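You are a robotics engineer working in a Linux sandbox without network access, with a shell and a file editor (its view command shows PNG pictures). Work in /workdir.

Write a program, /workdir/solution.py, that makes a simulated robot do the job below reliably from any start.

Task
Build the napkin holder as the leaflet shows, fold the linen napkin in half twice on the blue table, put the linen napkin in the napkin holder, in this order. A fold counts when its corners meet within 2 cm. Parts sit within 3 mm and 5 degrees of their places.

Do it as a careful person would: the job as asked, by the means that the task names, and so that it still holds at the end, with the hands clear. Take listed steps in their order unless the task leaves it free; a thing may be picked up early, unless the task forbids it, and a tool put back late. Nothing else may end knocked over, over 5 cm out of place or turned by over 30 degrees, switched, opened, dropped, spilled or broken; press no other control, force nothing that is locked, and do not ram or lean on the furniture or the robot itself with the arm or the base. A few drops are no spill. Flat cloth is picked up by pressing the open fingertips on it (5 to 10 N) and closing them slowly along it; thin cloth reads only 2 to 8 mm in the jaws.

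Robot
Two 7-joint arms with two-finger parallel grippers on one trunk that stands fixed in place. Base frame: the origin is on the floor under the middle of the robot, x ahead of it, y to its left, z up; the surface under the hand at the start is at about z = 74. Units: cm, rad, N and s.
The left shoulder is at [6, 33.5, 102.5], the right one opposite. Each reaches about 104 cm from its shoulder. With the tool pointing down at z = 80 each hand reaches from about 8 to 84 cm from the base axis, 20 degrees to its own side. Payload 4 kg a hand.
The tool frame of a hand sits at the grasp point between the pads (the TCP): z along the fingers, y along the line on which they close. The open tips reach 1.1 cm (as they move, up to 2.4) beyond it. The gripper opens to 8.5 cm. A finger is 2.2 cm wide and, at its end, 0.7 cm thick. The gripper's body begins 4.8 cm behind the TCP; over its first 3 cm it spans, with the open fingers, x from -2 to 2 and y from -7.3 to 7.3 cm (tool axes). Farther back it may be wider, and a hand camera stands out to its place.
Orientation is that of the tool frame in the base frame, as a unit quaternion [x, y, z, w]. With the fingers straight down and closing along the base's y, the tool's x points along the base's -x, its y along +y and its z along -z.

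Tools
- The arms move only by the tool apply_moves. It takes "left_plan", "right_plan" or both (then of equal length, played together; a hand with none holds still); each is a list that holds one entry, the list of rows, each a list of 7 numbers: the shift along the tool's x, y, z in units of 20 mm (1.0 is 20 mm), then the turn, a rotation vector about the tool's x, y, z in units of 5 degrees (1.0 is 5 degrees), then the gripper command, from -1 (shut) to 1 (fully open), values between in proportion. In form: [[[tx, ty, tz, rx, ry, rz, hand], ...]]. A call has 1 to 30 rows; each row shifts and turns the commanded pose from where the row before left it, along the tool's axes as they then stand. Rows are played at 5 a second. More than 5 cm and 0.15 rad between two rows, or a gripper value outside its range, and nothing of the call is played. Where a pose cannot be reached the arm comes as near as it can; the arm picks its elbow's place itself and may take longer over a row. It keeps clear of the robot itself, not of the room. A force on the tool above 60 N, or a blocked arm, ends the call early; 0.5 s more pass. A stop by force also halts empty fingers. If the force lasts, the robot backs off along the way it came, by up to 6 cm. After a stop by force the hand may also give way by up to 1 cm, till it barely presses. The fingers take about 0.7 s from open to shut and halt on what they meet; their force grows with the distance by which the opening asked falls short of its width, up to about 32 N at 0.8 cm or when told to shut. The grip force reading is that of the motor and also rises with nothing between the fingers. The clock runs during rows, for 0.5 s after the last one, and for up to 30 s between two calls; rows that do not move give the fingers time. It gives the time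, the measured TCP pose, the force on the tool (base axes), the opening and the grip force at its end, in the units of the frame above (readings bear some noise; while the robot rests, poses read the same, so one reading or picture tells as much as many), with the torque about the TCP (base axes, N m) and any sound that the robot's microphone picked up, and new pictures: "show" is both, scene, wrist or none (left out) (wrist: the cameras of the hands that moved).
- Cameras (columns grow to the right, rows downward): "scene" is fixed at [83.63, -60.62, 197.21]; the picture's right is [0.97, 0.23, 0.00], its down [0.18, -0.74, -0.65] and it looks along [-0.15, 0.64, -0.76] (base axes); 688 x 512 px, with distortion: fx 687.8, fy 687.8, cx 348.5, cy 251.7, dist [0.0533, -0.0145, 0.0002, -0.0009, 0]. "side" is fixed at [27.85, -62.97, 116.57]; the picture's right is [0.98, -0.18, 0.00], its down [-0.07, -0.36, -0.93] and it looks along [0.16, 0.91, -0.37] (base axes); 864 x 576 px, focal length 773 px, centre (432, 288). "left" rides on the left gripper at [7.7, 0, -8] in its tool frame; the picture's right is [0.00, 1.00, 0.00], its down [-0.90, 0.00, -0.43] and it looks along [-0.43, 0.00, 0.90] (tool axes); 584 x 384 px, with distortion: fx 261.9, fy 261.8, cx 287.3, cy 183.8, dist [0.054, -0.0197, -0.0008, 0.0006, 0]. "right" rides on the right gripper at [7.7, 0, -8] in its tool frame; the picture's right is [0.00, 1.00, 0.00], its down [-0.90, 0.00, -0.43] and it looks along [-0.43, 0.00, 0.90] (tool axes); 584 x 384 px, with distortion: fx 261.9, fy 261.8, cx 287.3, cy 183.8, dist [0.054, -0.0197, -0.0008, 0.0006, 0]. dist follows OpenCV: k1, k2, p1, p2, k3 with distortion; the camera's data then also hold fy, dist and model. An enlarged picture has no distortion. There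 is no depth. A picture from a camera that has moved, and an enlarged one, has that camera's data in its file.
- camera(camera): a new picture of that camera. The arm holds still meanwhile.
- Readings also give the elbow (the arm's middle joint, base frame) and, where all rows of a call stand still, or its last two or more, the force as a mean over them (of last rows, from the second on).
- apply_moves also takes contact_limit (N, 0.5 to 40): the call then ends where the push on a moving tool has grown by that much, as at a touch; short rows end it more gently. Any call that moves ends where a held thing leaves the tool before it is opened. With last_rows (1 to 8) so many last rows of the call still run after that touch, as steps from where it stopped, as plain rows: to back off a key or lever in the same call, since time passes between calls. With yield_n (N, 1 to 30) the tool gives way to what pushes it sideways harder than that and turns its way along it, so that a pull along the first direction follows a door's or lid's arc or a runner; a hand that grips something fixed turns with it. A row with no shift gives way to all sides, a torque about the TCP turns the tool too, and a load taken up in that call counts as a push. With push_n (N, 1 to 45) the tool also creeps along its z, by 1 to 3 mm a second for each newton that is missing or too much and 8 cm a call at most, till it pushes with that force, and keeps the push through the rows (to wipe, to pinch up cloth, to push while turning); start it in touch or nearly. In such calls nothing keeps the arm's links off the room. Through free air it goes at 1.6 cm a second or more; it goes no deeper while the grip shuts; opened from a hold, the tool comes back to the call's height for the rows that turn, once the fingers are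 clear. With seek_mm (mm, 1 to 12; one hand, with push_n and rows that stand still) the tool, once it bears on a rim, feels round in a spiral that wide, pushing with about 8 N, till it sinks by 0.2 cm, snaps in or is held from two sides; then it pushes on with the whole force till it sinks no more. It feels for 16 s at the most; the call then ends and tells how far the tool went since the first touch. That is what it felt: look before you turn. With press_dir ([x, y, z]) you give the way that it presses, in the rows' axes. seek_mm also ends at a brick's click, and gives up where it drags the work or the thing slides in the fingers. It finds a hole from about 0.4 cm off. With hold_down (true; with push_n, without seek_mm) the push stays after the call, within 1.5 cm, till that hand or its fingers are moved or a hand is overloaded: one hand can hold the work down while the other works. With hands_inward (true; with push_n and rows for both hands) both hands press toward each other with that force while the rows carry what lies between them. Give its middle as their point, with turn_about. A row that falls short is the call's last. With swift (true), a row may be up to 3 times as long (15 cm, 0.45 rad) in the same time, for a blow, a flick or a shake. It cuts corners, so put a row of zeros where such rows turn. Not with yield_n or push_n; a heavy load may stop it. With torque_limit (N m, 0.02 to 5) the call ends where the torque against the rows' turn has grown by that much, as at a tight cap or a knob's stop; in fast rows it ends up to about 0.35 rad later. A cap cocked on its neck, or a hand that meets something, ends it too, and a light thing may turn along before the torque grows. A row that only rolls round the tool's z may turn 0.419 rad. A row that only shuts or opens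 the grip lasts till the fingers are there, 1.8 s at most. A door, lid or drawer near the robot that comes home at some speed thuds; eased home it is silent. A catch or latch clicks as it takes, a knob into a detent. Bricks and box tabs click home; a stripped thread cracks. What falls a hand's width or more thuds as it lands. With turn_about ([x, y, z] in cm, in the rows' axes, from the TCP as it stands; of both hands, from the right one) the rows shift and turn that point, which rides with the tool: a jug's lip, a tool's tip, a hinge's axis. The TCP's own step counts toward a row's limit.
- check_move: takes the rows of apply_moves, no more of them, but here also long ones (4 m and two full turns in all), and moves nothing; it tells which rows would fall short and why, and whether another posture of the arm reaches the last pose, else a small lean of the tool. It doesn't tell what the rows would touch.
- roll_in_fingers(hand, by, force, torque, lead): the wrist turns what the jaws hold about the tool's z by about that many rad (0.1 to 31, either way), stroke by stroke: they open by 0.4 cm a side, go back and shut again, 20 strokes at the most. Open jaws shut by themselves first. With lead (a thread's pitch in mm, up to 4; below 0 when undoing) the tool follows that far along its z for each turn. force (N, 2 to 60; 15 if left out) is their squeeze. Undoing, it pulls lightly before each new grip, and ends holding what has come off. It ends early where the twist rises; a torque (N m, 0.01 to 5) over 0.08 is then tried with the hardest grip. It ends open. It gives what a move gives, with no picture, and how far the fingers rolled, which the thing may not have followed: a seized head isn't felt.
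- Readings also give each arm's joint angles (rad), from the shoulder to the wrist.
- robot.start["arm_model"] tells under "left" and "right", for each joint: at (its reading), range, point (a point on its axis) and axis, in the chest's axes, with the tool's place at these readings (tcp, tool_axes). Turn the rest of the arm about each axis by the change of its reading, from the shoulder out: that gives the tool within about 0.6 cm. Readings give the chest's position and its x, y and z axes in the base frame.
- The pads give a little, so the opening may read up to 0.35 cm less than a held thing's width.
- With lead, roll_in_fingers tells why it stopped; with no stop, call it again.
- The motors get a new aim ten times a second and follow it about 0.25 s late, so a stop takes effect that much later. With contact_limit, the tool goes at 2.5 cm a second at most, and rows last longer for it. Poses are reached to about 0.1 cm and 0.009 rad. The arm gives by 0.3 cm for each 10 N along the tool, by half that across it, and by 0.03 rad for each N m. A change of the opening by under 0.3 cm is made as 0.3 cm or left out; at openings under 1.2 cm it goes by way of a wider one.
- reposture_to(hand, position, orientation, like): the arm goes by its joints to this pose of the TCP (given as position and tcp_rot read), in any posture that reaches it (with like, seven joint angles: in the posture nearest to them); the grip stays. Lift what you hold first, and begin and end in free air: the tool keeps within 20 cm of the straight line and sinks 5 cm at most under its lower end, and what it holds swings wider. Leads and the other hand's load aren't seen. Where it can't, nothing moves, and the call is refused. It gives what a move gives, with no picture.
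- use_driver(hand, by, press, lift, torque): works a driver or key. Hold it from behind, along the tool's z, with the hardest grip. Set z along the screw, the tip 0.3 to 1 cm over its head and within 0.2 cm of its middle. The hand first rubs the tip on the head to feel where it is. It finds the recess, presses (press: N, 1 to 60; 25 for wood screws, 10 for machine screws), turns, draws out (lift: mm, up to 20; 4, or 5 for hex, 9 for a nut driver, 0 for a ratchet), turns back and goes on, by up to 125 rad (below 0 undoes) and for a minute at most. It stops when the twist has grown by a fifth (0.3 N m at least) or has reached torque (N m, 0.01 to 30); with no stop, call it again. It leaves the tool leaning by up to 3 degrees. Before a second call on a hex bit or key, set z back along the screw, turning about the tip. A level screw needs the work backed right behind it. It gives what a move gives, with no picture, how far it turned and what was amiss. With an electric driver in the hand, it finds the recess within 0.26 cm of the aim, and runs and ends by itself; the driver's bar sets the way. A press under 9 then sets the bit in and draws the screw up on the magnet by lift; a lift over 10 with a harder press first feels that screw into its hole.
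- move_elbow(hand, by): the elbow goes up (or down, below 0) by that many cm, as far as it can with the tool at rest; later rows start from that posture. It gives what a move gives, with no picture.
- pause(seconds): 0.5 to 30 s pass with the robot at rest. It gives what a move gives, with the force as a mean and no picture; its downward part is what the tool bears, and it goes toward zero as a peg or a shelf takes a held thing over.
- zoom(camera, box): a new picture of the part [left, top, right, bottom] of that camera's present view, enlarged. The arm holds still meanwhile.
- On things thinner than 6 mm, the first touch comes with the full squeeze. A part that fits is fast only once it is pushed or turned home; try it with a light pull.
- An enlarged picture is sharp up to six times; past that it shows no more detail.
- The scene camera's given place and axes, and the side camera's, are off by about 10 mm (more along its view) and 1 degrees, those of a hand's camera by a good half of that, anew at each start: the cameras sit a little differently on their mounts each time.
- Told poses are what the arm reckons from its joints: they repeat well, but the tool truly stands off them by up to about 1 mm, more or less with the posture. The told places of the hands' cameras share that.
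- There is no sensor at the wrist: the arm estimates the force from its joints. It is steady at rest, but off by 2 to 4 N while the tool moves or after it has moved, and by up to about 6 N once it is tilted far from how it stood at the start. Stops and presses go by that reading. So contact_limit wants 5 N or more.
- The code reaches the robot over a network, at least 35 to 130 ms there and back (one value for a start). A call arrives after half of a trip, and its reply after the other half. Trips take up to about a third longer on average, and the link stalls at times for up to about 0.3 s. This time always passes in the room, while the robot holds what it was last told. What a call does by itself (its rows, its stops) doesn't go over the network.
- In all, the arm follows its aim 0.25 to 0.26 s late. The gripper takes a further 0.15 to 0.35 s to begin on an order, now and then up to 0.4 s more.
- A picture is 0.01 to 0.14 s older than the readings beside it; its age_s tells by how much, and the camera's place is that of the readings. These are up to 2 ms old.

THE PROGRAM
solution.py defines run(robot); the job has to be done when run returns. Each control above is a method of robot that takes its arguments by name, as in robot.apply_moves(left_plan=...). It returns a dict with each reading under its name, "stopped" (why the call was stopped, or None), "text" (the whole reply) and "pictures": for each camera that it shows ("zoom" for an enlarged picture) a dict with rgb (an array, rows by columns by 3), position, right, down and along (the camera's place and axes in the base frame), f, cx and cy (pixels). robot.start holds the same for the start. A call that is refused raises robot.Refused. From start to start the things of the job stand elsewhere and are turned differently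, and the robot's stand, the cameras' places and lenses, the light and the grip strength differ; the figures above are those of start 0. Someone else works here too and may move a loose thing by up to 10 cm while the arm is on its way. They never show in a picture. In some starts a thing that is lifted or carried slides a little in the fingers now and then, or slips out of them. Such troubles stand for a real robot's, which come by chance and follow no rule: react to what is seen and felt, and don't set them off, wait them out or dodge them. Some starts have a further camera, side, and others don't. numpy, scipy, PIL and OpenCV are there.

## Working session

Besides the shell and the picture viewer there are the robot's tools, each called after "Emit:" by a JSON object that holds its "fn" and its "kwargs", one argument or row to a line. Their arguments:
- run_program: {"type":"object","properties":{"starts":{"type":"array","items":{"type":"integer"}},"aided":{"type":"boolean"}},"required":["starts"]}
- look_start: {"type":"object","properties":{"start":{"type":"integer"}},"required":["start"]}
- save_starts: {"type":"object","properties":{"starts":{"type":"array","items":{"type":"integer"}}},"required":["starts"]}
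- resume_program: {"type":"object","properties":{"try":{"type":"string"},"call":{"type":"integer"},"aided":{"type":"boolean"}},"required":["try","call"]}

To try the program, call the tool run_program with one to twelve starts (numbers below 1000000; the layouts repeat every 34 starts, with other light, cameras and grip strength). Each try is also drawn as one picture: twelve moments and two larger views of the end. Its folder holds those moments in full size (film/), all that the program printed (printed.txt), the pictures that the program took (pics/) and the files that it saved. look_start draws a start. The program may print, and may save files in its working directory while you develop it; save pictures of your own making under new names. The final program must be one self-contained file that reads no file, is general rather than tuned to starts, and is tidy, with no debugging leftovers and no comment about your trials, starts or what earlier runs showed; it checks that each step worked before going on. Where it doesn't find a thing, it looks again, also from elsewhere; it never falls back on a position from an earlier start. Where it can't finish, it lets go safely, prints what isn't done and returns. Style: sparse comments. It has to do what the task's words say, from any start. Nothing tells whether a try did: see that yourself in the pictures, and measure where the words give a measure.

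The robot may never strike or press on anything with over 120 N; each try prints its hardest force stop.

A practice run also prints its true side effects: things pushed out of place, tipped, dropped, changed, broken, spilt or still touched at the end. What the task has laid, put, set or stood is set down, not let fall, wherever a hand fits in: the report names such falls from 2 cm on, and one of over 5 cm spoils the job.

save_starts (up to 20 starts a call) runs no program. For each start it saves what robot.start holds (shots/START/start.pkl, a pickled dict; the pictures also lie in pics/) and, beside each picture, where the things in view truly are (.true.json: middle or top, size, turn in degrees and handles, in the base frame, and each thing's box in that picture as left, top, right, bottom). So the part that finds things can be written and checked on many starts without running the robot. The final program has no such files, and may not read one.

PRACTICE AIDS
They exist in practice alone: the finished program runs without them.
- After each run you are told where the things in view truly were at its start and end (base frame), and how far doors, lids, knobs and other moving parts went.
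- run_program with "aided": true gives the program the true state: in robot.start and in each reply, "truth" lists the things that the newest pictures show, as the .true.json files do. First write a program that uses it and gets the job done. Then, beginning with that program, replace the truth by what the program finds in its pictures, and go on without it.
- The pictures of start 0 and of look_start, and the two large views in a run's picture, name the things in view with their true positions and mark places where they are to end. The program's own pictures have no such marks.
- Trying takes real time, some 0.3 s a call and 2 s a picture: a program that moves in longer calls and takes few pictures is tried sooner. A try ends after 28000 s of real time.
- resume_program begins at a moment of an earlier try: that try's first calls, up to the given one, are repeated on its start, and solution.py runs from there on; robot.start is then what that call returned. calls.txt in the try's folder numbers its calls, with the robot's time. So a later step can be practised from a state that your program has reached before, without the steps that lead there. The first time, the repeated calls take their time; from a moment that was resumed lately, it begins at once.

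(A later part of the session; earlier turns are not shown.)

```bash
cd /workdir; grep -h "hung.*F2" runs/046_*/log.txt | cut -c1-170; for r in 041 042 043 044; do echo == $r; grep -hE "gather|F2|F1" runs/${r}_*/log.txt | cut -c1-200; done; python3 sumry.py 040 f | cut -c1-150 | head -60
```

```text
[420s c252 v48] hung w 0.36 0.24 F2 max 2.7 x [-0.2 -0.6 -0.3  1. ] y [-0.2 -0.9  0.2  0.8] z [81.6 79.6 81.2 81. ] top 95.9
[445s c263 v50] hung w 0.28 0.24 F2 max 5.4 x [-0.2 -0.1 -0.9  1.2] y [-0.3 -0.7  0.4  0.6] z [84.  81.6 82.2 78.9] top 97.4
[624s c317 v55] hung w 0.4 0.67 F2 max 2.1 x [-1.   0.   0.   0.8] y [ 0.1  0.1 -0.2  0.1] z [81.7 79.8 81.  81.2] top 97.3
[649s c328 v57] hung w 0.48 1.15 F2 max 2.4 x [-0.9  0.2  0.2  0.5] y [ 0.6 -0.2 -0.3 -0.2] z [82.5 80.5 81.8 81.6] top 96.7
[472s c254 v45] hung w 0.52 0.4 F2 max 2.8 x [-0.8  0.   0.   0.7] y [ 0.8  0.4 -0.2 -1. ] z [80.9 79.2 79.2 79.3] top 95.6
[497s c265 v47] hung w 0.64 0.6 F2 max 2.0 x [-0.5  0.2  0.1  0.1] y [ 0.5  0.2 -0.5 -0.1] z [82.  80.5 80.4 80.3] top 96.4
[651s c324 v57] hung w 0.35 0.24 F2 max 3.0 x [-1.3 -0.1  0.4  0.9] y [ 0.8  0.4 -1.  -0.1] z [80.9 80.4 79.2 80.6] top 96.7
[679s c335 v59] hung w 0.28 0.35 F2 max 5.2 x [-1.5  0.3  0.4  0.9] y [ 1.8 -0.2 -0.4 -1. ] z [80.7 77.4 77.7 77. ] top 95.8
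[431s c233 v41] hung w 0.27 0.27 F2 max 3.9 x [-0.5  0.  -0.1  0.6] y [ 0.5 -1.9  0.7  0.7] z [79.2 77.3 80.  80.2] top 97.0
[457s c244 v43] hung w 0.76 0.61 F2 max 4.3 x [-0.5  0.4 -0.2  0.4] y [ 0.9 -2.3  0.8  0.5] z [81.9 79.2 81.8 81.9] top 97.6
[639s c330 v60] hung w 0.32 0.28 F2 max 3.0 x [-1.2 -0.7  0.4  1.4] y [ 0.7 -0.2 -0.7  0.1] z [81.5 79.5 79.6 80.2] top 97.4
[666s c341 v62] hung w 0.53 0.53 F2 max 3.5 x [-1.2 -0.5  0.4  1.2] y [ 0.6  0.  -0.6  0. ] z [82.6 80.4 80.3 80.1] top 96.6
== 041
[457s c8 v1] hung w 0.32 0.32 F2 max 4.1 x [-1.5 -1.1  0.4  2. ] y [ 1.2  0.3 -0.8 -0.7] z [79.2 77.6 77.3 78.1] top 95.5
[463s c11 v3] in w 0.32 0.32 F2 max 4.1 x [ 0.5 -1.4 -1.6  2.5] y [ 1.6  0.1 -1.  -0.6] z [74.3 74.2 74.1 74.1] top 77.3
[472s c15 v4] seen area 0.273 M [47.79 35.69] a -0.09 size 19.05 19.17 hidden 0 F2 max 4.1 x [ 0.5 -1.4 -1.5  2.6] y [ 1.6  0.1 -1.1 -0.7] z [74.5 74.3 74.1 74.2] top 76.3
[511s c33 v11] seen area 0.271 M [45.83 34.06] a 0.09 size 19.15 20.16 hidden 0 F2 max 6.3 x [-4.3  1.3  1.8  1.3] y [ 1.1 -0.1 -0.6 -0.5] z [74.1 74.1 74.1 74.3] top 76.4
[551s c51 v18] seen area 0.254 M [50.34 33.82] a 0.15 size 18.36 19.19 hidden 0 F2 max 2.6 x [ 1.2 -0.6 -0.5 -0. ] y [ 1.1  0.  -0.8 -0.5] z [74.5 74.8 74.4 74.2] top 76.2
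== 042
v9 F16 n4 z 0.15 open 1.07 moved(top,bottom) [4.5 4.4] dz [0.1 0. ] left [0.5 0.4] [37.4 43.5 74.5 36.4 42.6 74.5]
v12 F16 n4 z 0.17 open 1.07 moved(top,bottom) [4.  3.6] dz [0.3 0. ] left [ 0.1 -0. ] [71.3 42.4 74.1 70.6 42.7 74.1]
v21 F25 n4 z 0.12 open 0.32 moved(top,bottom) [5.2 4.7] dz [0. 0.] left [0.9 0.7] [38.9 43.3 74.5 37.6 42.2 74.5]
v24 F25 n4 z 0.12 open 0.84 moved(top,bottom) [3.  3.1] dz [0.  0.1] left [-0.8 -0.4] [71.  43.6 74.1 70.6 43.3 74.1]
v39 F16 n12 z 0.12 open 0.53 moved(top,bottom) [4.1 4.8] dz [0.1 0.6] left [0.3 0.7] [40.  44.5 74.5 39.  43.4 74.6]
v42 F16 n12 z 0.17 open 0.97 moved(top,bottom) [4.2 4.2] dz [0. 0.] left [0.3 0.2] [72.  43.6 74.1 72.  43.4 74.1]
v45 F12 n4 z 0.15 open 0.32 moved(top,bottom) [4.8 4.8] dz [-0.5 -0.3] left [0.6 0.4] [40.7 44.8 74.5 39.5 43.5 74.5]
v48 F12 n4 z 0.17 open 0.32 moved(top,bottom) [4.9 4.4] dz [0.1 0. ] left [-0.2 -0.4] [72.3 43.6 74.1 72.5 43.5 74.1]
== 043
[439s c2 v0] seen area 0.529 M [53.12 33.77] a -0.01 size 36.68 18.72 hidden 91 F1 near [0.6 1.  0.1] far [ 0.2 -0.1  0. ] z [74.5 74.4 74.1 74.1]
gather 8.5 0 [(0.27, np.float64(0.38), np.float64(8.6)), (1.07, np.float64(0.14), np.float64(7.8))]
[452s c10 v3] hung w 1.07 0.27 F2 max 8.5 x [-0.8  0.   0.6  0. ] y [ 3.6 -2.1 -3.3  1.8] z [79.3 74.6 74.5 77.9] top 95.5
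[467s c15 v4] seen area 0.280 M [46.25 32.98] a 0.07 size 21.87 19.22 hidden 0 F2 max 11.5 x [ 2.5 -2.2 -1.9  1.7] y [ 4.9 -3.8 -5.7  4.5] z [74.3 74.5 74.3 74.6] top 77.3
gather 6.4 0 [(0.61, np.float64(0.45), np.float64(7.1)), (0.27, np.float64(0.18), np.float64(7.8))]
[480s c23 v7] hung w 0.27 0.44 F2 max 11.6 x [-0.2 -0.5 -0.5  1.3] y [ 4.8 -3.7 -5.1  4.1] z [82.  76.5 75.9 80.5] top 96.1
[494s c28 v9] end w 3.99 3.99 F2 max 12.0 x [ 2.8 -2.2 -2.2  1.6] y [ 4.9 -4.3 -5.7  5. ] z [76.  78.8 78.5 76.3] top 79.2
== 044
[439s c2 v0] seen area 0.528 M [53.11 33.8 ] a -0.01 size 36.67 18.66 hidden 102 F1 near [0.6 1.  0.1] far [ 0.2 -0.1  0. ] z [74.5 74.4 74.1 74.1]
gather 8.5 5 [(5.08, np.float64(0.36), np.float64(8.8)), (4.96, np.float64(0.19), np.float64(8.3))]
gather 8.5 0 [(0.97, np.float64(0.37), np.float64(8.8)), (0.27, np.float64(0.17), np.float64(9.0))]
[459s c15 v3] hung w 0.27 1.05 F2 max 3.1 x [-1.1 -0.8  0.1  1.7] y [ 0.9 -0.5 -0.8  0.5] z [81.2 79.4 79.4 79.9] top 97.1
[472s c20 v4] seen area 0.262 M [50.15 33.89] a 0.03 size 18.38 18.71 hidden 0 F2 max 1.8 x [ 0.8 -0.5 -0.4  0. ] y [ 0.4 -0.9  0.1  0.3] z [74.8 74.9 74.8 74.6] top 75.7
gather 6.4 0 [(0.61, np.float64(0.54), np.float64(10.5)), (1.15, np.float64(0.26), np.float64(7.6))]
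[485s c28 v7] hung w 1.15 0.48 F2 max 2.4 x [-0.5 -0.2 -0.2  1. ] y [ 0.4 -0.5 -0.2  0.2] z [82.1 80.2 80.3 80.3] top 96.1
[498s c33 v9] end w 3.99 4.03 F2 max 1.8 x [ 1.  -0.5 -0.2 -0.1] y [ 0.2 -0.7  0.2  0.3] z [76.7 76.6 76.7 76.4] top 78.2
== 0 variant 11 1 lane 24.534679412841797 34
 c305 v61 seen 36.75 18.45 F1 near [0.9 0.7 0.] far [2.7 1.2 0.3]
 c311 v62 hung pin 0.30/0.53 0.00/0.21 F2 max 4.5 x [-2. 0.2 -0.5 2.3] y [0.9 -0.9 -1.1 1.]
 c318 v65 seen 19.51 18.85 F2 max 11.6 x [-2.7 -4.5 0.1 7.1] y [1. -0.1 -0.5 -0.4] z [74.1 74.1 74.8 74.1]
 c324 v66 hung pin 0.38/0.36 0.00/0.44 F2 max 4.7 x [-2. -0. -0.4 2.5] y [1. -0.2 -1.1 0.5]
 c332 v70 end  F2 max 3.6 x [0.3 -1.7 1.7 -0.4] y [0.9 -0.1 -1.3 0.4] z [76.7 76.4 76.7 76.1]
== 3 variant 6 0 lane 26.957286834716797 34
 c335 v64 seen 36.16 18.57 F1 near [-0.4 0.2 0.] far [0. 0.2 0.1]
 c341 v65 hung pin 0.38/0.41 0.00/0.43 F2 max 3.3 x [-1.3 -0. 1. 0.4] y [0.7 -0.2 0.1 -0.7]
 c348 v68 seen 18.63 18.39 F2 max 2.2 x [0.2 0.5 0.5 -1.2] y [0. -0.4 -0.2 0.5] z [74.1 74.7 75.5 74.3]
 c354 v69 hung pin 0.30/0.41 0.00/0.35 F2 max 2.8 x [-1.1 0. 0.8 0.2] y [1. -0.3 -0.8 0.2]
 c362 v73 end  F2 max 3.2 x [-1. -0.6 -0.4 2.1] y [-0.1 -0.1 -0.3 0.5] z [76.2 75.9 75.9 76.5]
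== 7 variant 5 1
== 13 variant 2 0 lane 43.566986083984375 34
 c239 v48 seen 35.37 16.66 F1 near [0.6 2.1 0.1] far [2.1 3.5 0.1]
 c245 v49 hung pin 0.96/0.64 0.00/0.35 F2 max 4.0 x [0.5 0. -0.6 0.] y [1.7 -0.4 -1.3 0.2]
 c252 v52 seen 19.43 20.89 F2 max 4.0 x [-0.1 2. -1.4 -0.6] y [2.4 -0.2 -1.4 -0.8] z [74.1 75.9 74.2 74.4]
 c357 v76 seen 34.43 16.80 F1 near [-0.4 2.3 -0.1] far [0. 3.1 0.]
== 15 variant 4 0 lane 36.537540435791016 34
 c268 v52 seen 35.75 18.15 F1 near [-0.3 0.1 0.] far [0.1 0.2 0.]
 c274 v53 hung pin 0.64/0.36 0.00/0.32 F2 max 2.6 x [-0.4 0.4 -0.1 0.1] y [0.3 0.1 -0.4 -0.2]
 c281 v56 seen 18.39 19.02 F2 max 2.4 x [-0.5 0.6 1.1 -1.1] y [0.7 -0.1 -0.8 0.1] z [74.1 74.5 74.6 74.3]
 c287 v57 hung pin 0.34/0.48 0.00/0.28 F2 max 7.0 x [-1.5 0.6 -0.5 1.3] y [-0.5 -1.4 0.6 1.5]
 c294 v61 end  F2 max 3.9 x [-0.9 -1.3 -0.2 2.5] y [0.6 0.1 0. -0.8] z [75.9 75.9 75.9 76.4]
== 16 variant 10 0 lane 30.093259811401367 29
 c211 v41 seen 36.08 18.79 F1 near [-3.3 3. 0.] far [-0.3 -0.1 0.2]
 c217 v42 hung pin 0.32/0.35 0.00/0.19 F2 max 11.3 x [-1.6 -1.7 4.9 -1.7] y [4.8 -6.1 -1.5 2.8]
 c224 v45 seen 22.55 21.23 F2 max 10.7 x [-1.7 0.4 3. -1.6] y [4.8 -5.6 -2.6 3.2] z [74.1 75.3 74.1 74.3]
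== 19 variant 8 0 lane 33.94868087768555 29.
 c235 v46 seen 36.39 18.62 F1 near [-3. 3.5 0.3] far [-0.5 -0.1 0.1]
 c241 v47 hung pin 0.44/0.36 0.00/0.48 F2 max 3.4 x [-1.5 0.3 -0.3 1.5] y [0.8 -1.6 0.8 -0.1]
 c248 v50 seen 19.02 18.34 F2 max 2.3 x [-0.1 -0.6 1. -0.4] y [0.3 -1.2 0.2 0.5] z [74.1 75. 74.2 75.1]
 c254 v51 hung pin 0.30/0.48 0.00/0.71 F2 max 3.5 x [-0.7 0.2 0.1 0.4] y [0.9 -0.9 -0.5 0.3]
 c261 v55 end  F2 max 3.6 x [0. -0.8 -1.3 2.1] y [1.2 -0.1 0.2 -1.1] z [77.2 76.2 75.9 76.]
== 20 variant 3 1 lane 20.209228515625 34.50
 c317 v61 seen 36.50 18.68 F1 near [-0.3 0.6 0.4] far [-0.6 0.3 -0.1]
 c323 v62 hung pin 0.30/0.52 0.00/0.44 F2 max 1.8 x [-0.9 0. 0.2 0.6] y [0.5 -0.2 0. -0.4]
 c330 v65 seen 18.44 18.61 F2 max 1.1 x [-0.1 -0.3 -0.2 0.6] y [0.3 -0.4 -0. 0.2] z [74.7 74.1 74.1 74.3]
 c336 v66 hung pin 0.30/0.84 0.00/0.36 F2 max 3.4 x [-1.5 0.5 0.2 0.8] y [0.8 -0.5 0.1 -0.5]
 c344 v70 end  F2 max 2.2 x [1. -0.5 -0.4 -0.2] y [0.8 -0.7 0.1 -0.2] z [76.4 76. 76.1 76.]
== 23 variant 1 1 lane 34.10087203979492 34.
== 25 variant 0 0 lane 23.583585739135742 34
== 33 variant 9 1 lane 23.473834991455078 34
== 61 variant 7 1 lane 34.24161911010742 24.
 c432 v88 seen 36.81 18.95 F1 near [1.8 0.4 -0.1] far [1. 0.1 0.2]
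 c438 v89 hung pin 0.32/0.39 0.00/0.29 F2 max 3.2 x [-1.1 -0.8 0.7 1.1] y [1.1 1. -1.1 -1.]
 c445 v92 seen 18.80 18.90 F2 max 2.5 x [0. -1.1 0.7 0.4] y [1.2 0.9 -0.9 -1.1] z [74.1 74.2 74.3 74.1]
 c451 v93 hung pin 0.36/0.36 0.00/0.31 F2 max 2.8 x [-0.1 -0.5 0.1 0.6] y [1. 0.8 -0.9 -0.8]
 c459 v97 end  F2 max 3.0 x [1. -1. -0.1 0.2] y [1.3 1.1 -1.5 -0.9] z [75.9 76. 76.1 75.9]
```

```bash
cd /workdir; cat crop.py | head -20; ls runs/046_start28/ | head -100 | tr '\n' ' '; python3 - <<'E'
import cv2,numpy as np
ims=[cv2.imread(f'runs/046_start28/v{k:03d}.png') for k in (59,60,61,62)]
cv2.imwrite('v/a.jpg',np.vstack([np.hstack(ims[:2]),np.hstack(ims[2:])]))
E
```

```text
import sys,cv2,numpy as np
out,cols,x0,y0,x1,y1,sc=sys.argv[1],*map(int,sys.argv[2:7]),float(sys.argv[7])
T=[]
for f in sys.argv[8:]:
    im=cv2.resize(cv2.imread(f)[y0:y1,x0:x1],None,fx=sc,fy=sc,interpolation=cv2.INTER_CUBIC); cv2.putText(im,f[-8:-4],(2,12),0,0.45,(255,255,255),1); T.append(im)
T+=[np.zeros_like(T[0])]*(-len(T)%cols)
cv2.imwrite(out,np.vstack([np.hstack(T[i:i+cols]) for i in range(0,len(T),cols)]))
calls.txt film film.png log.txt pics printed.txt solution.py v000.png v001.png v002.png v003.png v004.png v005.png v006.png v007.png v008.png v009.png v010.png v011.png v012.png v013.png v014.png v015.png v016.png v017.png v018.png v019.png v020.png v021.png v022.png v023.png v024.png v025.png v026.png v027.png v028.png v029.png v030.png v031.png v032.png v033.png v034.png v035.png v036.png v037.png v038.png v039.png v040.png v041.png v042.png v043.png v044.png v045.png v046.png v047.png v048.png v049.png v050.png v051.png v052.png v053.png v054.png v055.png v056.png v057.png v058.png v059.png v060.png v061.png v062.png v063.png v064.png views.pkl 
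```

View /workdir/v/a.jpg

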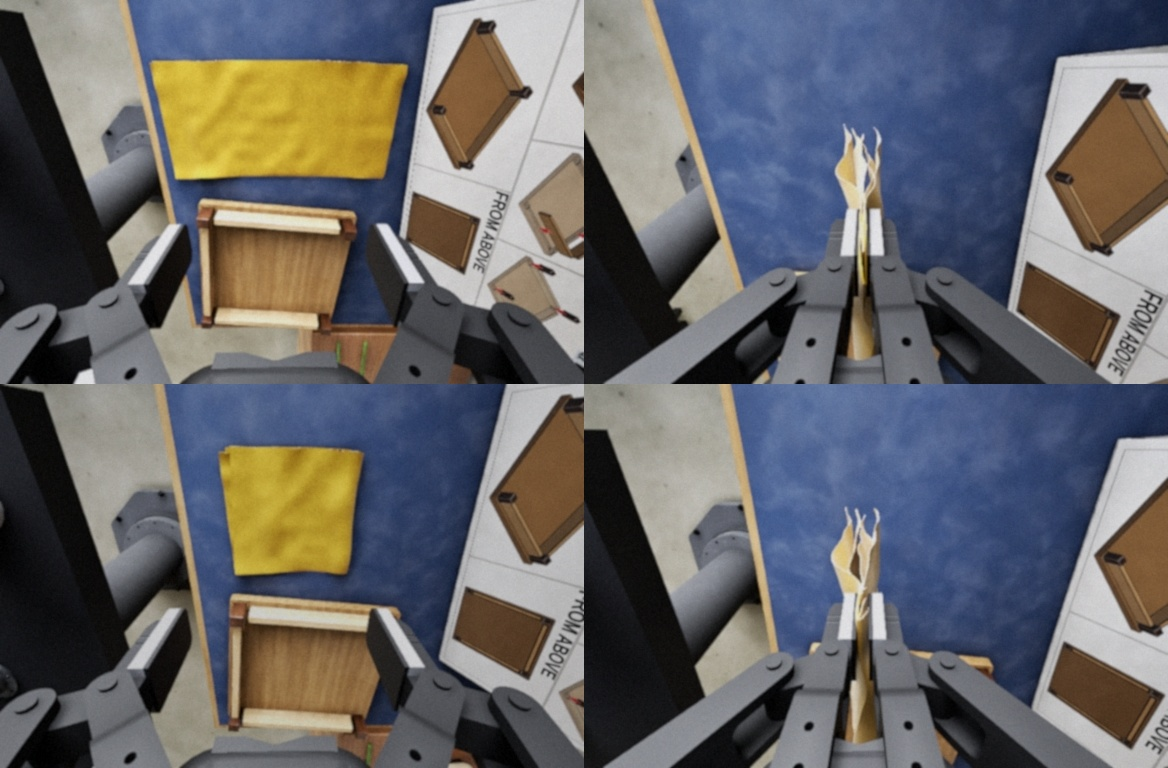

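```bash
cd /workdir; for d in runs/03[0-8]_* runs/04[1-4]_*; do n=$(grep -c "len(bottom" $d/log.txt); echo $d $n $(wc -l < $d/log.txt); done; grep -h -B1 "len(bottom" runs/*/log.txt | cut -c1-190 | head -40; python3 sumry.py 039 f | cut -c1-140 | head -50
```

```text
runs/030_start0 0 43
runs/031_start0 0 11
runs/032_start0 0 6
runs/033_start0 0 66
runs/034_start0 0 4
runs/035_start0 0 5
runs/036_start0 0 14
runs/037_start0 0 14
runs/038_start0 0 15
runs/041_start0 2 28
runs/042_start0 0 24
runs/043_start0 0 11
runs/044_start0 0 13
v10 s1 w4.6 i1.6 d2.3 t0 F8 z 0.13 0.25 0.48 0.27 open (0.44, 0.53) (0.36, 0.27)
   len(bottom..top) [-2.6  1.5  1.4 -0.5] hang [ 0.   1.1  0.7 -1.8] d [ 3.8  0.2 -0.2 -3.9] y [-0.7 -1.1  0.1  1.6] dy [ 0.2  0.5 -0.2 -0.5]
--
v17 s-1 w4.6 i1.6 d2.3 t0.2 F8 z -0.05 -0.05 0.43 0.34 open (0.36, 0.36) (0.36, 0.32)
   len(bottom..top) [-4.3  1.3  1.8  1.3] hang [-1.6  0.7  0.8 -0.1] d [ 3.1 -0.6 -1.2 -1.2] y [ 1.1 -0.1 -0.6 -0.5] dy [ 0.   0.1 -0.2  0. ]
== 0 variant 0.2 lane 24.500825881958008 34
== 3 variant 0 lane 32.82048416137695 34.
== 8 variant 0 lane 34.26190185546875 29.
== 9 variant 0 lane 32.24214172363281 34.
== 13 variant 0 lane 43.593013763427734 33
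== 15 variant 0.2 lane 43.87753677368164 34.
== 16 variant 0 lane 30.112119674682617 29
== 19 variant 0 lane 33.71327209472656 29.
== 20 variant 0 lane 28.002473831176758 34
== 25 variant 0.2 lane 26.427080154418945 34
== 27 variant 0.2 lane 34.62769317626953 24.
== 33 variant 0 lane 23.645126342773438 34
```

```bash
cd /workdir; python3 seen.py v/a.jpg 9 046:0 046:3 046:15:32,40,42,44 046:16:29,35,37,39,41,47,49,51 046:19 046:20:30,35,37,39,41; python3 seen.py v/b.jpg 9 046:23:29,34,37,39,41,43,45,51,53 046:25:30,35,37 046:28:29,31,37,39,41,52,54,56 046:61
```

```text
(no output)
```

View /workdir/v/a.jpg

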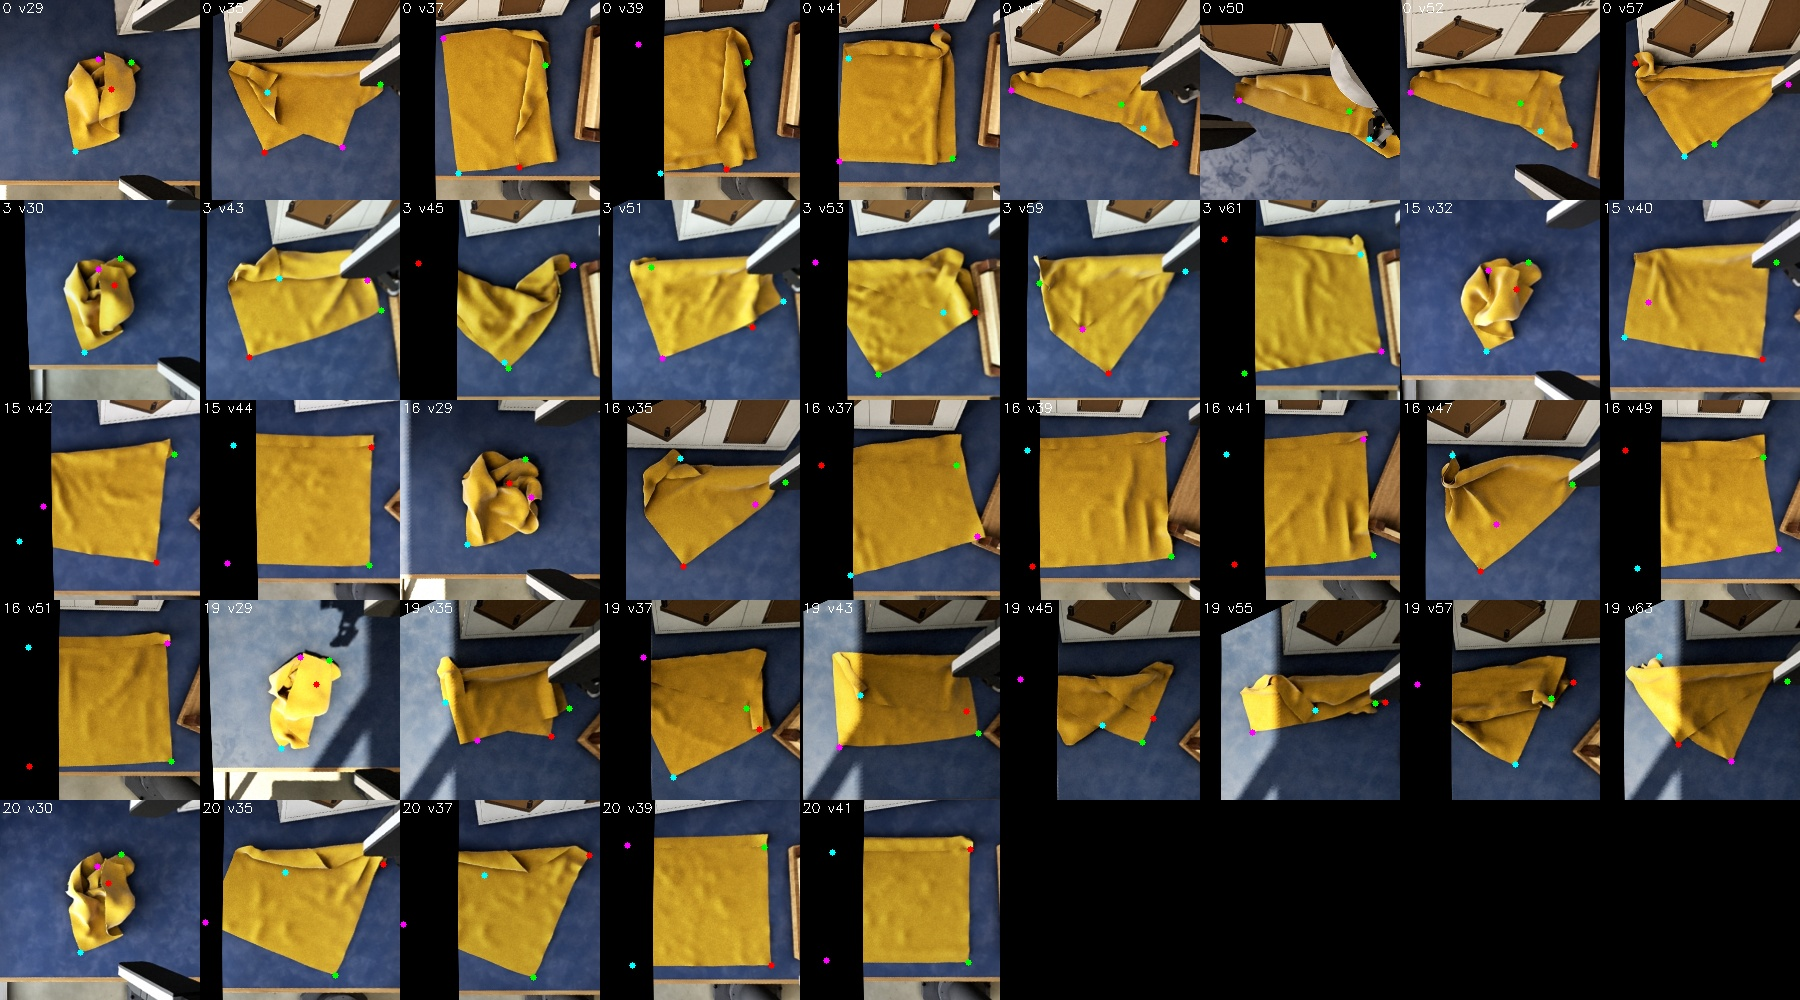

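View /workdir/v/b.jpg

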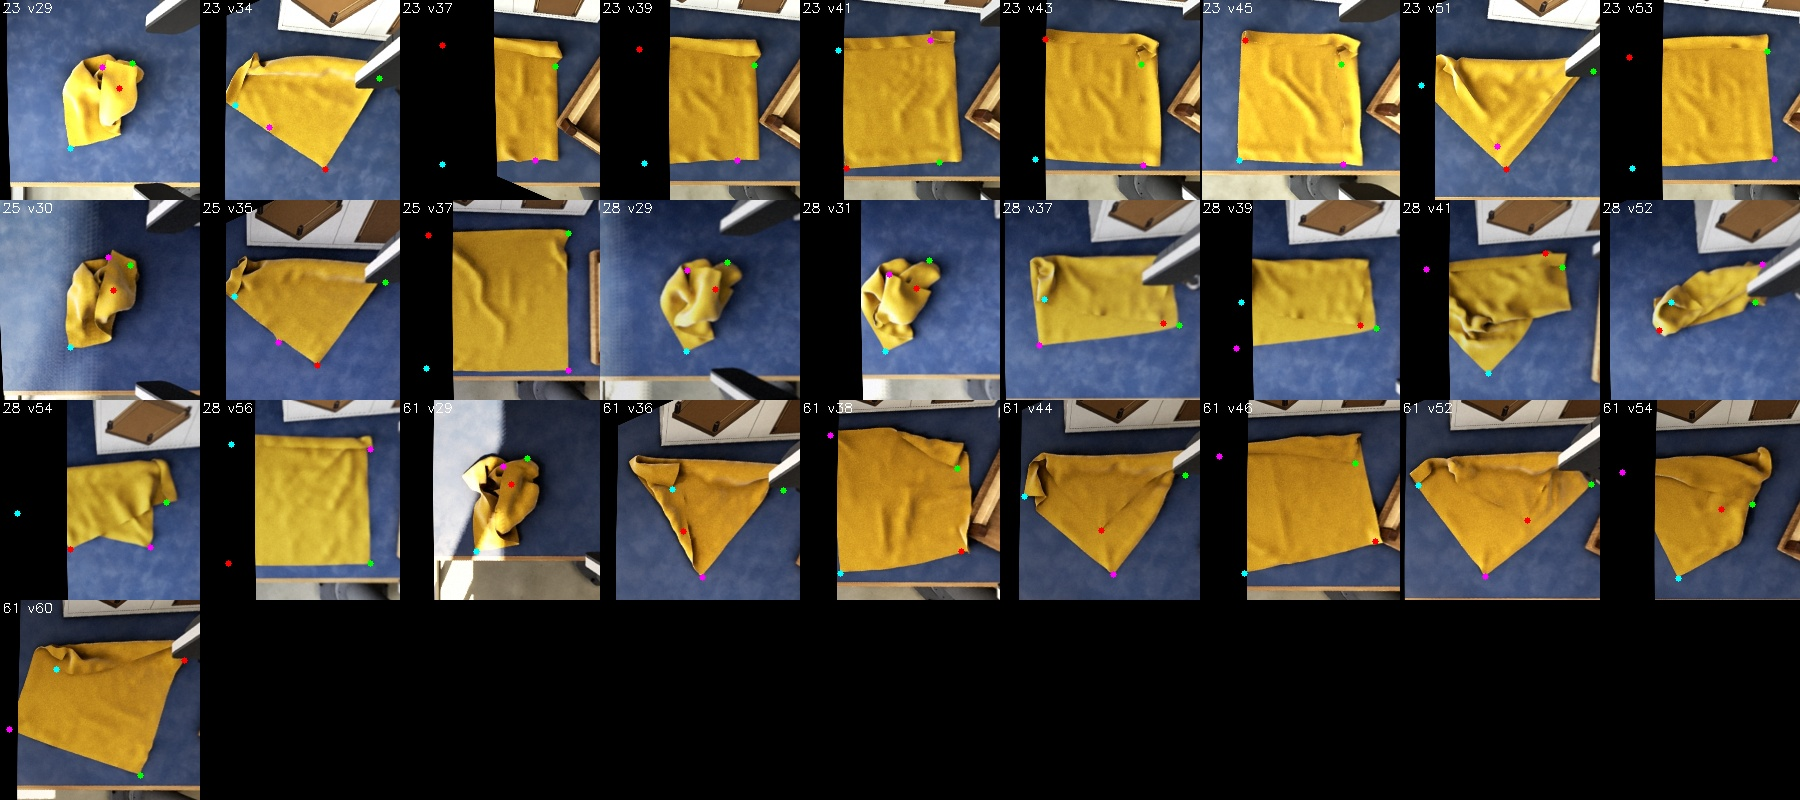

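```bash
cd /workdir; sed -n '/lane/,$p' runs/046_start0/log.txt | grep -vE "lowest|Traceback|File|^    " | cut -c1-260 | sed -n 6,60p; grep -h "ends" runs/046_start61/log.txt runs/046_start16/log.txt | cut -c1-160; grep -h -B2 "mishap" runs/046_start2[38]/log.txt runs/046_start16/log.txt | cut -c1-150
```

```text
[328s c185 v35] seen area 0.428 M [60.97 48.94] a 0.06 size 23.10 34.36 hidden 104 K [[48.7,57.8,74.1],[65.6,28.8,74.1],[49.9,38.3,74.1],[63.7,57.0,74.3]] pairs 15.0 18.4 max 33.6 top 79.2
[328s c185 v35] ends [50.16 38.23] [48.96 57.88] [ True  True] [(np.float64(7.0), np.float64(0.75)), (np.float64(15.0), np.float64(1.0))]
[339s c189 v35] pinched l [52.31 39.81 74.11] lean 0.00 F 8.7 w 0.17
[350s c192 v35] taut True 23.4 [ 1.2 -5.4  0.1]
[368s c200 v37] seen area 0.698 M [54.27 39.8 ] a 0.10 size 35.80 26.81 hidden 0 K [[37.0,35.3,75.2],[62.6,29.0,74.1],[69.4,54.3,75.3],[35.6,50.7,74.1]] pairs 15.5 26.2 max 37.6 top 76.9
[368s c200 v37] ends [38.53 26.04] [35.84 50.69] [ True  True] [(np.float64(5.3), np.float64(1.0)), (np.float64(26.1), np.float64(1.0))]
[368s c200 v37] round 1
[384s c204 v37] pinched r [40.75 27.98 74.14] lean 0.02 F 8.7 w 0.67 l [38.36 49.51 74.1 ] lean 0.00 F 7.9 w 0.21
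   STOP stopped in row 2 (right hand): the held thing left the tool; the commanded pose is now the measured one
[385s c205 v37] mishap the napkin was not carried as planned w 0.21 0.0
[396s c212 v39] seen area 0.696 M [52.68 40.03] a 0.16 size 35.80 28.50 hidden 21 K [[35.8,34.3,75.1],[62.5,28.9,74.1],[66.9,56.2,75.3],[34.7,50.7,74.1]] pairs 16.5 27.3 max 38.0 top 76.3
[396s c212 v39] ends [38.5  26.62] [35.21 50.75] [ True False] [(np.float64(6.2), np.float64(1.0)), (np.float64(26.2), np.float64(1.0))]
[396s c212 v39] round 1
[407s c216 v39] pinched r [41.11 29.16 74.16] lean 0.06 F 7.6 w 0.21 l [38.31 49.85 74.34] lean 0.00 F 6.8 w 0.63
[415s c219 v39] taut True 22.9 [ 0.3 -2.3  0.5]
[435s c227 v41] seen area 0.702 M [56.57 41.75] a 0.00 size 34.84 29.70 hidden 4 K [[74.0,31.9,74.1],[41.1,28.0,74.9],[40.3,56.3,74.1],[65.9,53.9,74.2]] pairs 23.4 25.7 max 41.6 top 77.4
[435s c227 v41] ends [40.12 28.01] [40.41 56.2 ] [ True  True] [(np.float64(6.5), np.float64(1.0)), (np.float64(22.2), np.float64(1.0))]
[435s c227 v41] round 0
[446s c231 v41] pinched l [42.09 47.71 74.09] lean 0.00 F 8.1 w 0.17
[479s c249 v46] got w 0.17 0.21 K [[48.2,56.9,86.3],[42.8,53.1,104.4],[42.6,55.7,121.7],[47.0,57.6,92.8]] pairs 6.6 13.1 max 35.9 top 126.0 tip [46.83 46.19 95.84]
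[498s c255 v47] seen area 0.312 M [64.92 43.5 ] a -0.36 size 16.29 44.71 hidden 100 K [[52.0,25.0,74.8],[61.9,38.5,75.1],[65.3,66.2,75.2],[55.8,33.2,74.2]] pairs 8.1 9.1 max 43.3 top 77.9
[498s c255 v47] ends [51.85 24.76] [64.81 65.5 ] [ True  True] [(np.float64(3.5), np.float64(0.98)), (np.float64(1.8), np.float64(1.0))]
   TEXT left hand out of reach, approached as far as the arm can: row 12 (row 12: the arm would meet the other arm; short by 0.6 cm and 0.07 rad) [-0.31  0.6  -0.57  1.69  0.38  0.96  1.91] [ 0.8   1.27 -0.03  0.7   0.04  0.5   0.14] [51.83 30.19 88.69] [66.84
[507s c257 v47] mishap the hands did not reach the napkin w 3.36 0.21
   TEXT right hand out of reach, approached as far as the arm can: row 5 (row 5: the arm would meet the other arm; short by 0.6 cm and 0.0 rad) [-0.33  0.58 -0.59  1.72  0.36  0.94  1.93] [0.83 1.02 0.01 1.04 0.05 0.43 0.08] [51.2  29.88 89.1 ] [62.29 26.85 84
   TEXT right hand out of reach, approached as far as the arm can: row 1 (row 1: the arm would meet the other arm; short by 3.1 cm and 0.0 rad) [-0.35  0.57 -0.58  1.75  0.37  0.92  1.93] [ 0.79  1.02 -0.02  1.03  0.04  0.46  0.11] [50.69 30.5  88.85] [63.35 2
   STOP stopped in row 12 (left hand): the force on the tool passed its limit at 71 N (the readings are from after the stop) (hand on the other arm); the commanded pose is now the measured one
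   STOP stopped in row 6 (right hand): the force on the tool passed its limit at 66 N (the readings are from after the stop) (hand on the other arm); the commanded pose is now the measured one
[518s c266 v50] seen area 0.235 M [66.66 51.65] a -0.25 size 12.93 30.86 hidden 14 K [[52.0,25.0,74.8],[62.5,38.6,75.1],[65.3,66.1,75.3],[55.6,33.5,74.3]] pairs 8.6 9.2 max 43.2 top 76.4
[518s c266 v50] round 0
   STOP stopped in row 6 (right hand): the force on the tool passed its limit at 60 N (the readings are from after the stop) (hand on the other arm); the commanded pose is now the measured one
[521s c267 v50] mishap the hands did not reach the napkin w 3.44 3.99
   TEXT right hand out of reach, approached as far as the arm can: row 7 (row 7: the arm would meet the other arm; short by 0.5 cm and 0.0 rad) [ 0.    0.46 -0.06  1.79  0.3   0.81  0.4 ] [ 0.87  0.89 -0.    0.9   0.01  0.85 -0.06] [52.45 36.65 90.44] [56.8  2
   STOP stopped in row 7 (left hand): the force on the tool passed its limit at 60 N (the readings are from after the stop); the commanded pose is now the measured one
[532s c273 v52] seen area 0.391 M [65.57 43.2 ] a -0.36 size 17.75 44.30 hidden 0 K [[52.0,25.0,74.8],[62.5,38.6,75.1],[65.3,66.1,75.3],[55.5,33.6,74.3]] pairs 8.6 9.3 max 43.2 top 76.4
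[532s c273 v52] round 0
[542s c277 v52] pinched l [56.77 29.69 74.13] lean 0.00 F 7.8 w 0.21
[565s c291 v56] got w 0.21 0.17 K [[50.0,48.9,132.4],[49.0,58.4,105.4],[44.5,56.3,92.6],[48.8,59.4,109.0]] pairs 3.7 13.7 max 40.9 top 134.2 tip [44.07 56.54 95.64]
[582s c297 v57] seen area 0.365 M [60.56 52.73] a -0.04 size 22.63 31.45 hidden 113 K [[72.5,68.2,76.9],[52.3,48.5,74.1],[67.2,29.9,74.1],[49.3,56.0,74.2]] pairs 8.1 23.8 max 38.8 top 80.8
[582s c297 v57] ends [60.94 37.2 ] [49.42 56.1 ] [ True  True] [(np.float64(8.8), np.float64(0.71)), (np.float64(13.6), np.float64(1.0))]
[592s c301 v57] pinched l [56.15 49.23 74.15] lean 0.00 F 9.1 w 0.08
   STOP stopped in row 13 (left hand): the held thing left the tool; the commanded pose is now the measured one
[596s c303 v57] mishap the napkin was not carried as planned w 0.0 0.17
<run_path>.Trouble: the napkin could not be folded

DONE Fri Dec 25 17:14:31 2026
[355s c207 v38] ends [32.67 28.83] [27.62 61.07] [ True  True] [(np.float64(-0.0), np.float64(1.0)), (np.float64(27.0), np.float64(1.0))]
[449s c250 v46] ends [35.72 28.54] [28.74 62.98] [ True  True] [(np.float64(-0.3), np.float64(1.0)), (np.float64(27.4), np.float64(1.0))]
[540s c293 v54] ends [38.59 41.09] [30.85 56.28] [ True  True] [(np.float64(-0.6), np.float64(0.29)), (np.float64(22.3), np.float64(1.0))]
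[601s c321 v60] ends [28.03 45.8 ] [38.01 76.24] [ True False] [(np.float64(9.6), np.float64(0.9)), (np.float64(19.7), np.float64(1.0))]
[312s c189 v35] ends [55.61 36.95] [41.28 56.82] [ True  True] [(np.float64(-0.5), np.float64(0.29)), (np.float64(19.5), np.float64(1.0))]
[348s c204 v37] ends [41.83 27.75] [33.96 57.35] [False  True] [(np.float64(0.8), np.float64(0.99)), (np.float64(25.5), np.float64(1.0))]
[388s c219 v39] ends [34.94 23.37] [32.69 58.2 ] [ True  True] [(np.float64(0.5), np.float64(1.0)), (np.float64(26.8), np.float64(1.0))]
[409s c230 v41] ends [34.79 24.05] [32.42 58.26] [ True  True] [(np.float64(-0.1), np.float64(1.0)), (np.float64(26.7), np.float64(1.0))]
[504s c273 v49] ends [36.92 27.76] [32.66 62.55] [ True  True] [(np.float64(1.5), np.float64(1.0)), (np.float64(26.8), np.float64(1.0))]
[544s c287 v51] ends [32.46 28.05] [31.26 63.58] [ True  True] [(np.float64(2.7), np.float64(1.0)), (np.float64(28.0), np.float64(1.0))]
[357s c203 v37] round 1
[372s c207 v37] pinched r [43.12 31.86 74.31] lean 0.16 F 8.0 w 0.0 l [42.21 57.01 74.08] lean 0.00 F 7.1 w 0.21
[372s c207 v37] mishap a pinch came up empty w 0.21 0.0
--
[475s c248 v43] pinched l [44.72 33.16 74.15] lean 0.00 F 8.2 w 0.84
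   STOP stopped in row 2 (left hand): the held thing left the tool; the commanded pose is now the measured one
[476s c249 v43] mishap the napkin was not carried as planned w 0.0 3.95
--
[270s c169 v29] pinched l [49.46 76.66 74.24] lean 0.00 F 7.9 w 0.8
   STOP stopped in row 2 (left hand): the held thing left the tool; the commanded pose is now the measured one
[272s c170 v29] mishap the napkin was not carried as planned w 0.0 8.5
--
[388s c219 v39] round 1
[398s c223 v39] pinched r [37.19 24.91 74.02] lean 0.00 F 8.5 w 0.0 l [35.09 56.99 74.09] lean 0.00 F 6.4 w 0.19
[398s c223 v39] mishap a pinch came up empty w 0.19 0.0
```

```bash
cd /workdir; python3 - <<'E'
import cv2,numpy as np
rows=[]
for s,k in ((15,49),(23,58),(20,46),(25,42),(16,56)):
    r=lambda j:cv2.imread(f'runs/046_start{s}/v{j:03d}.png')
    up=lambda im:cv2.resize(im,(300,300),interpolation=cv2.INTER_CUBIC)
    rows.append(np.vstack([up(r(k-1)[100:300,180:380]),up(r(k)[30:230,190:390]),up(r(k+1)[100:300,180:380])]))
cv2.imwrite('v/a.jpg',np.hstack(rows))
E
grep -h "pinched" runs/046_start{15,23,20}/log.txt | cut -c1-150 | awk '{print}' | tail -30 | grep -A2 "v4[47]\|v56"
```

```text
[362s c230 v44] pinched r [56.28 38.36 74.71] lean 0.67 F 9.8 w 0.2 l [56.79 69.5  73.99] lean 0.00 F 7.1 w 0.2
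[418s c250 v47] pinched r [54.74 40.25 74.83] lean 0.70 F 10.6 w 0.24 l [54.4  53.38 74.05] lean 0.00 F 7.6 w 0.4
[443s c261 v49] pinched r [51.37 39.07 74.74] lean 0.54 F 9.6 w 0.76 l [52.45 53.47 74.17] lean 0.00 F 7.6 w 0.64
[270s c166 v29] pinched l [47.78 77.55 74.14] lean 0.00 F 7.3 w 0.21
--
[649s c322 v56] pinched r [54.   37.99 74.74] lean 0.58 F 10.3 w 0.24 l [53.96 50.97 74.12] lean 0.00 F 7.0 w 0.35
[676s c333 v58] pinched r [53.5  37.71 74.9 ] lean 0.70 F 10.6 w 0.35 l [53.2  50.57 74.34] lean 0.00 F 7.9 w 0.32
[281s c174 v30] pinched l [46.12 69.26 74.08] lean 0.00 F 8.8 w 0.16
--
[470s c252 v44] pinched r [55.08 23.7  74.35] lean 0.30 F 9.3 w 0.48 l [55.01 36.97 74.06] lean 0.00 F 8.9 w 0.52
[495s c263 v46] pinched r [51.83 23.26 74.41] lean 0.30 F 8.8 w 0.72 l [52.69 36.47 74.2 ] lean 0.00 F 7.0 w 0.76
```

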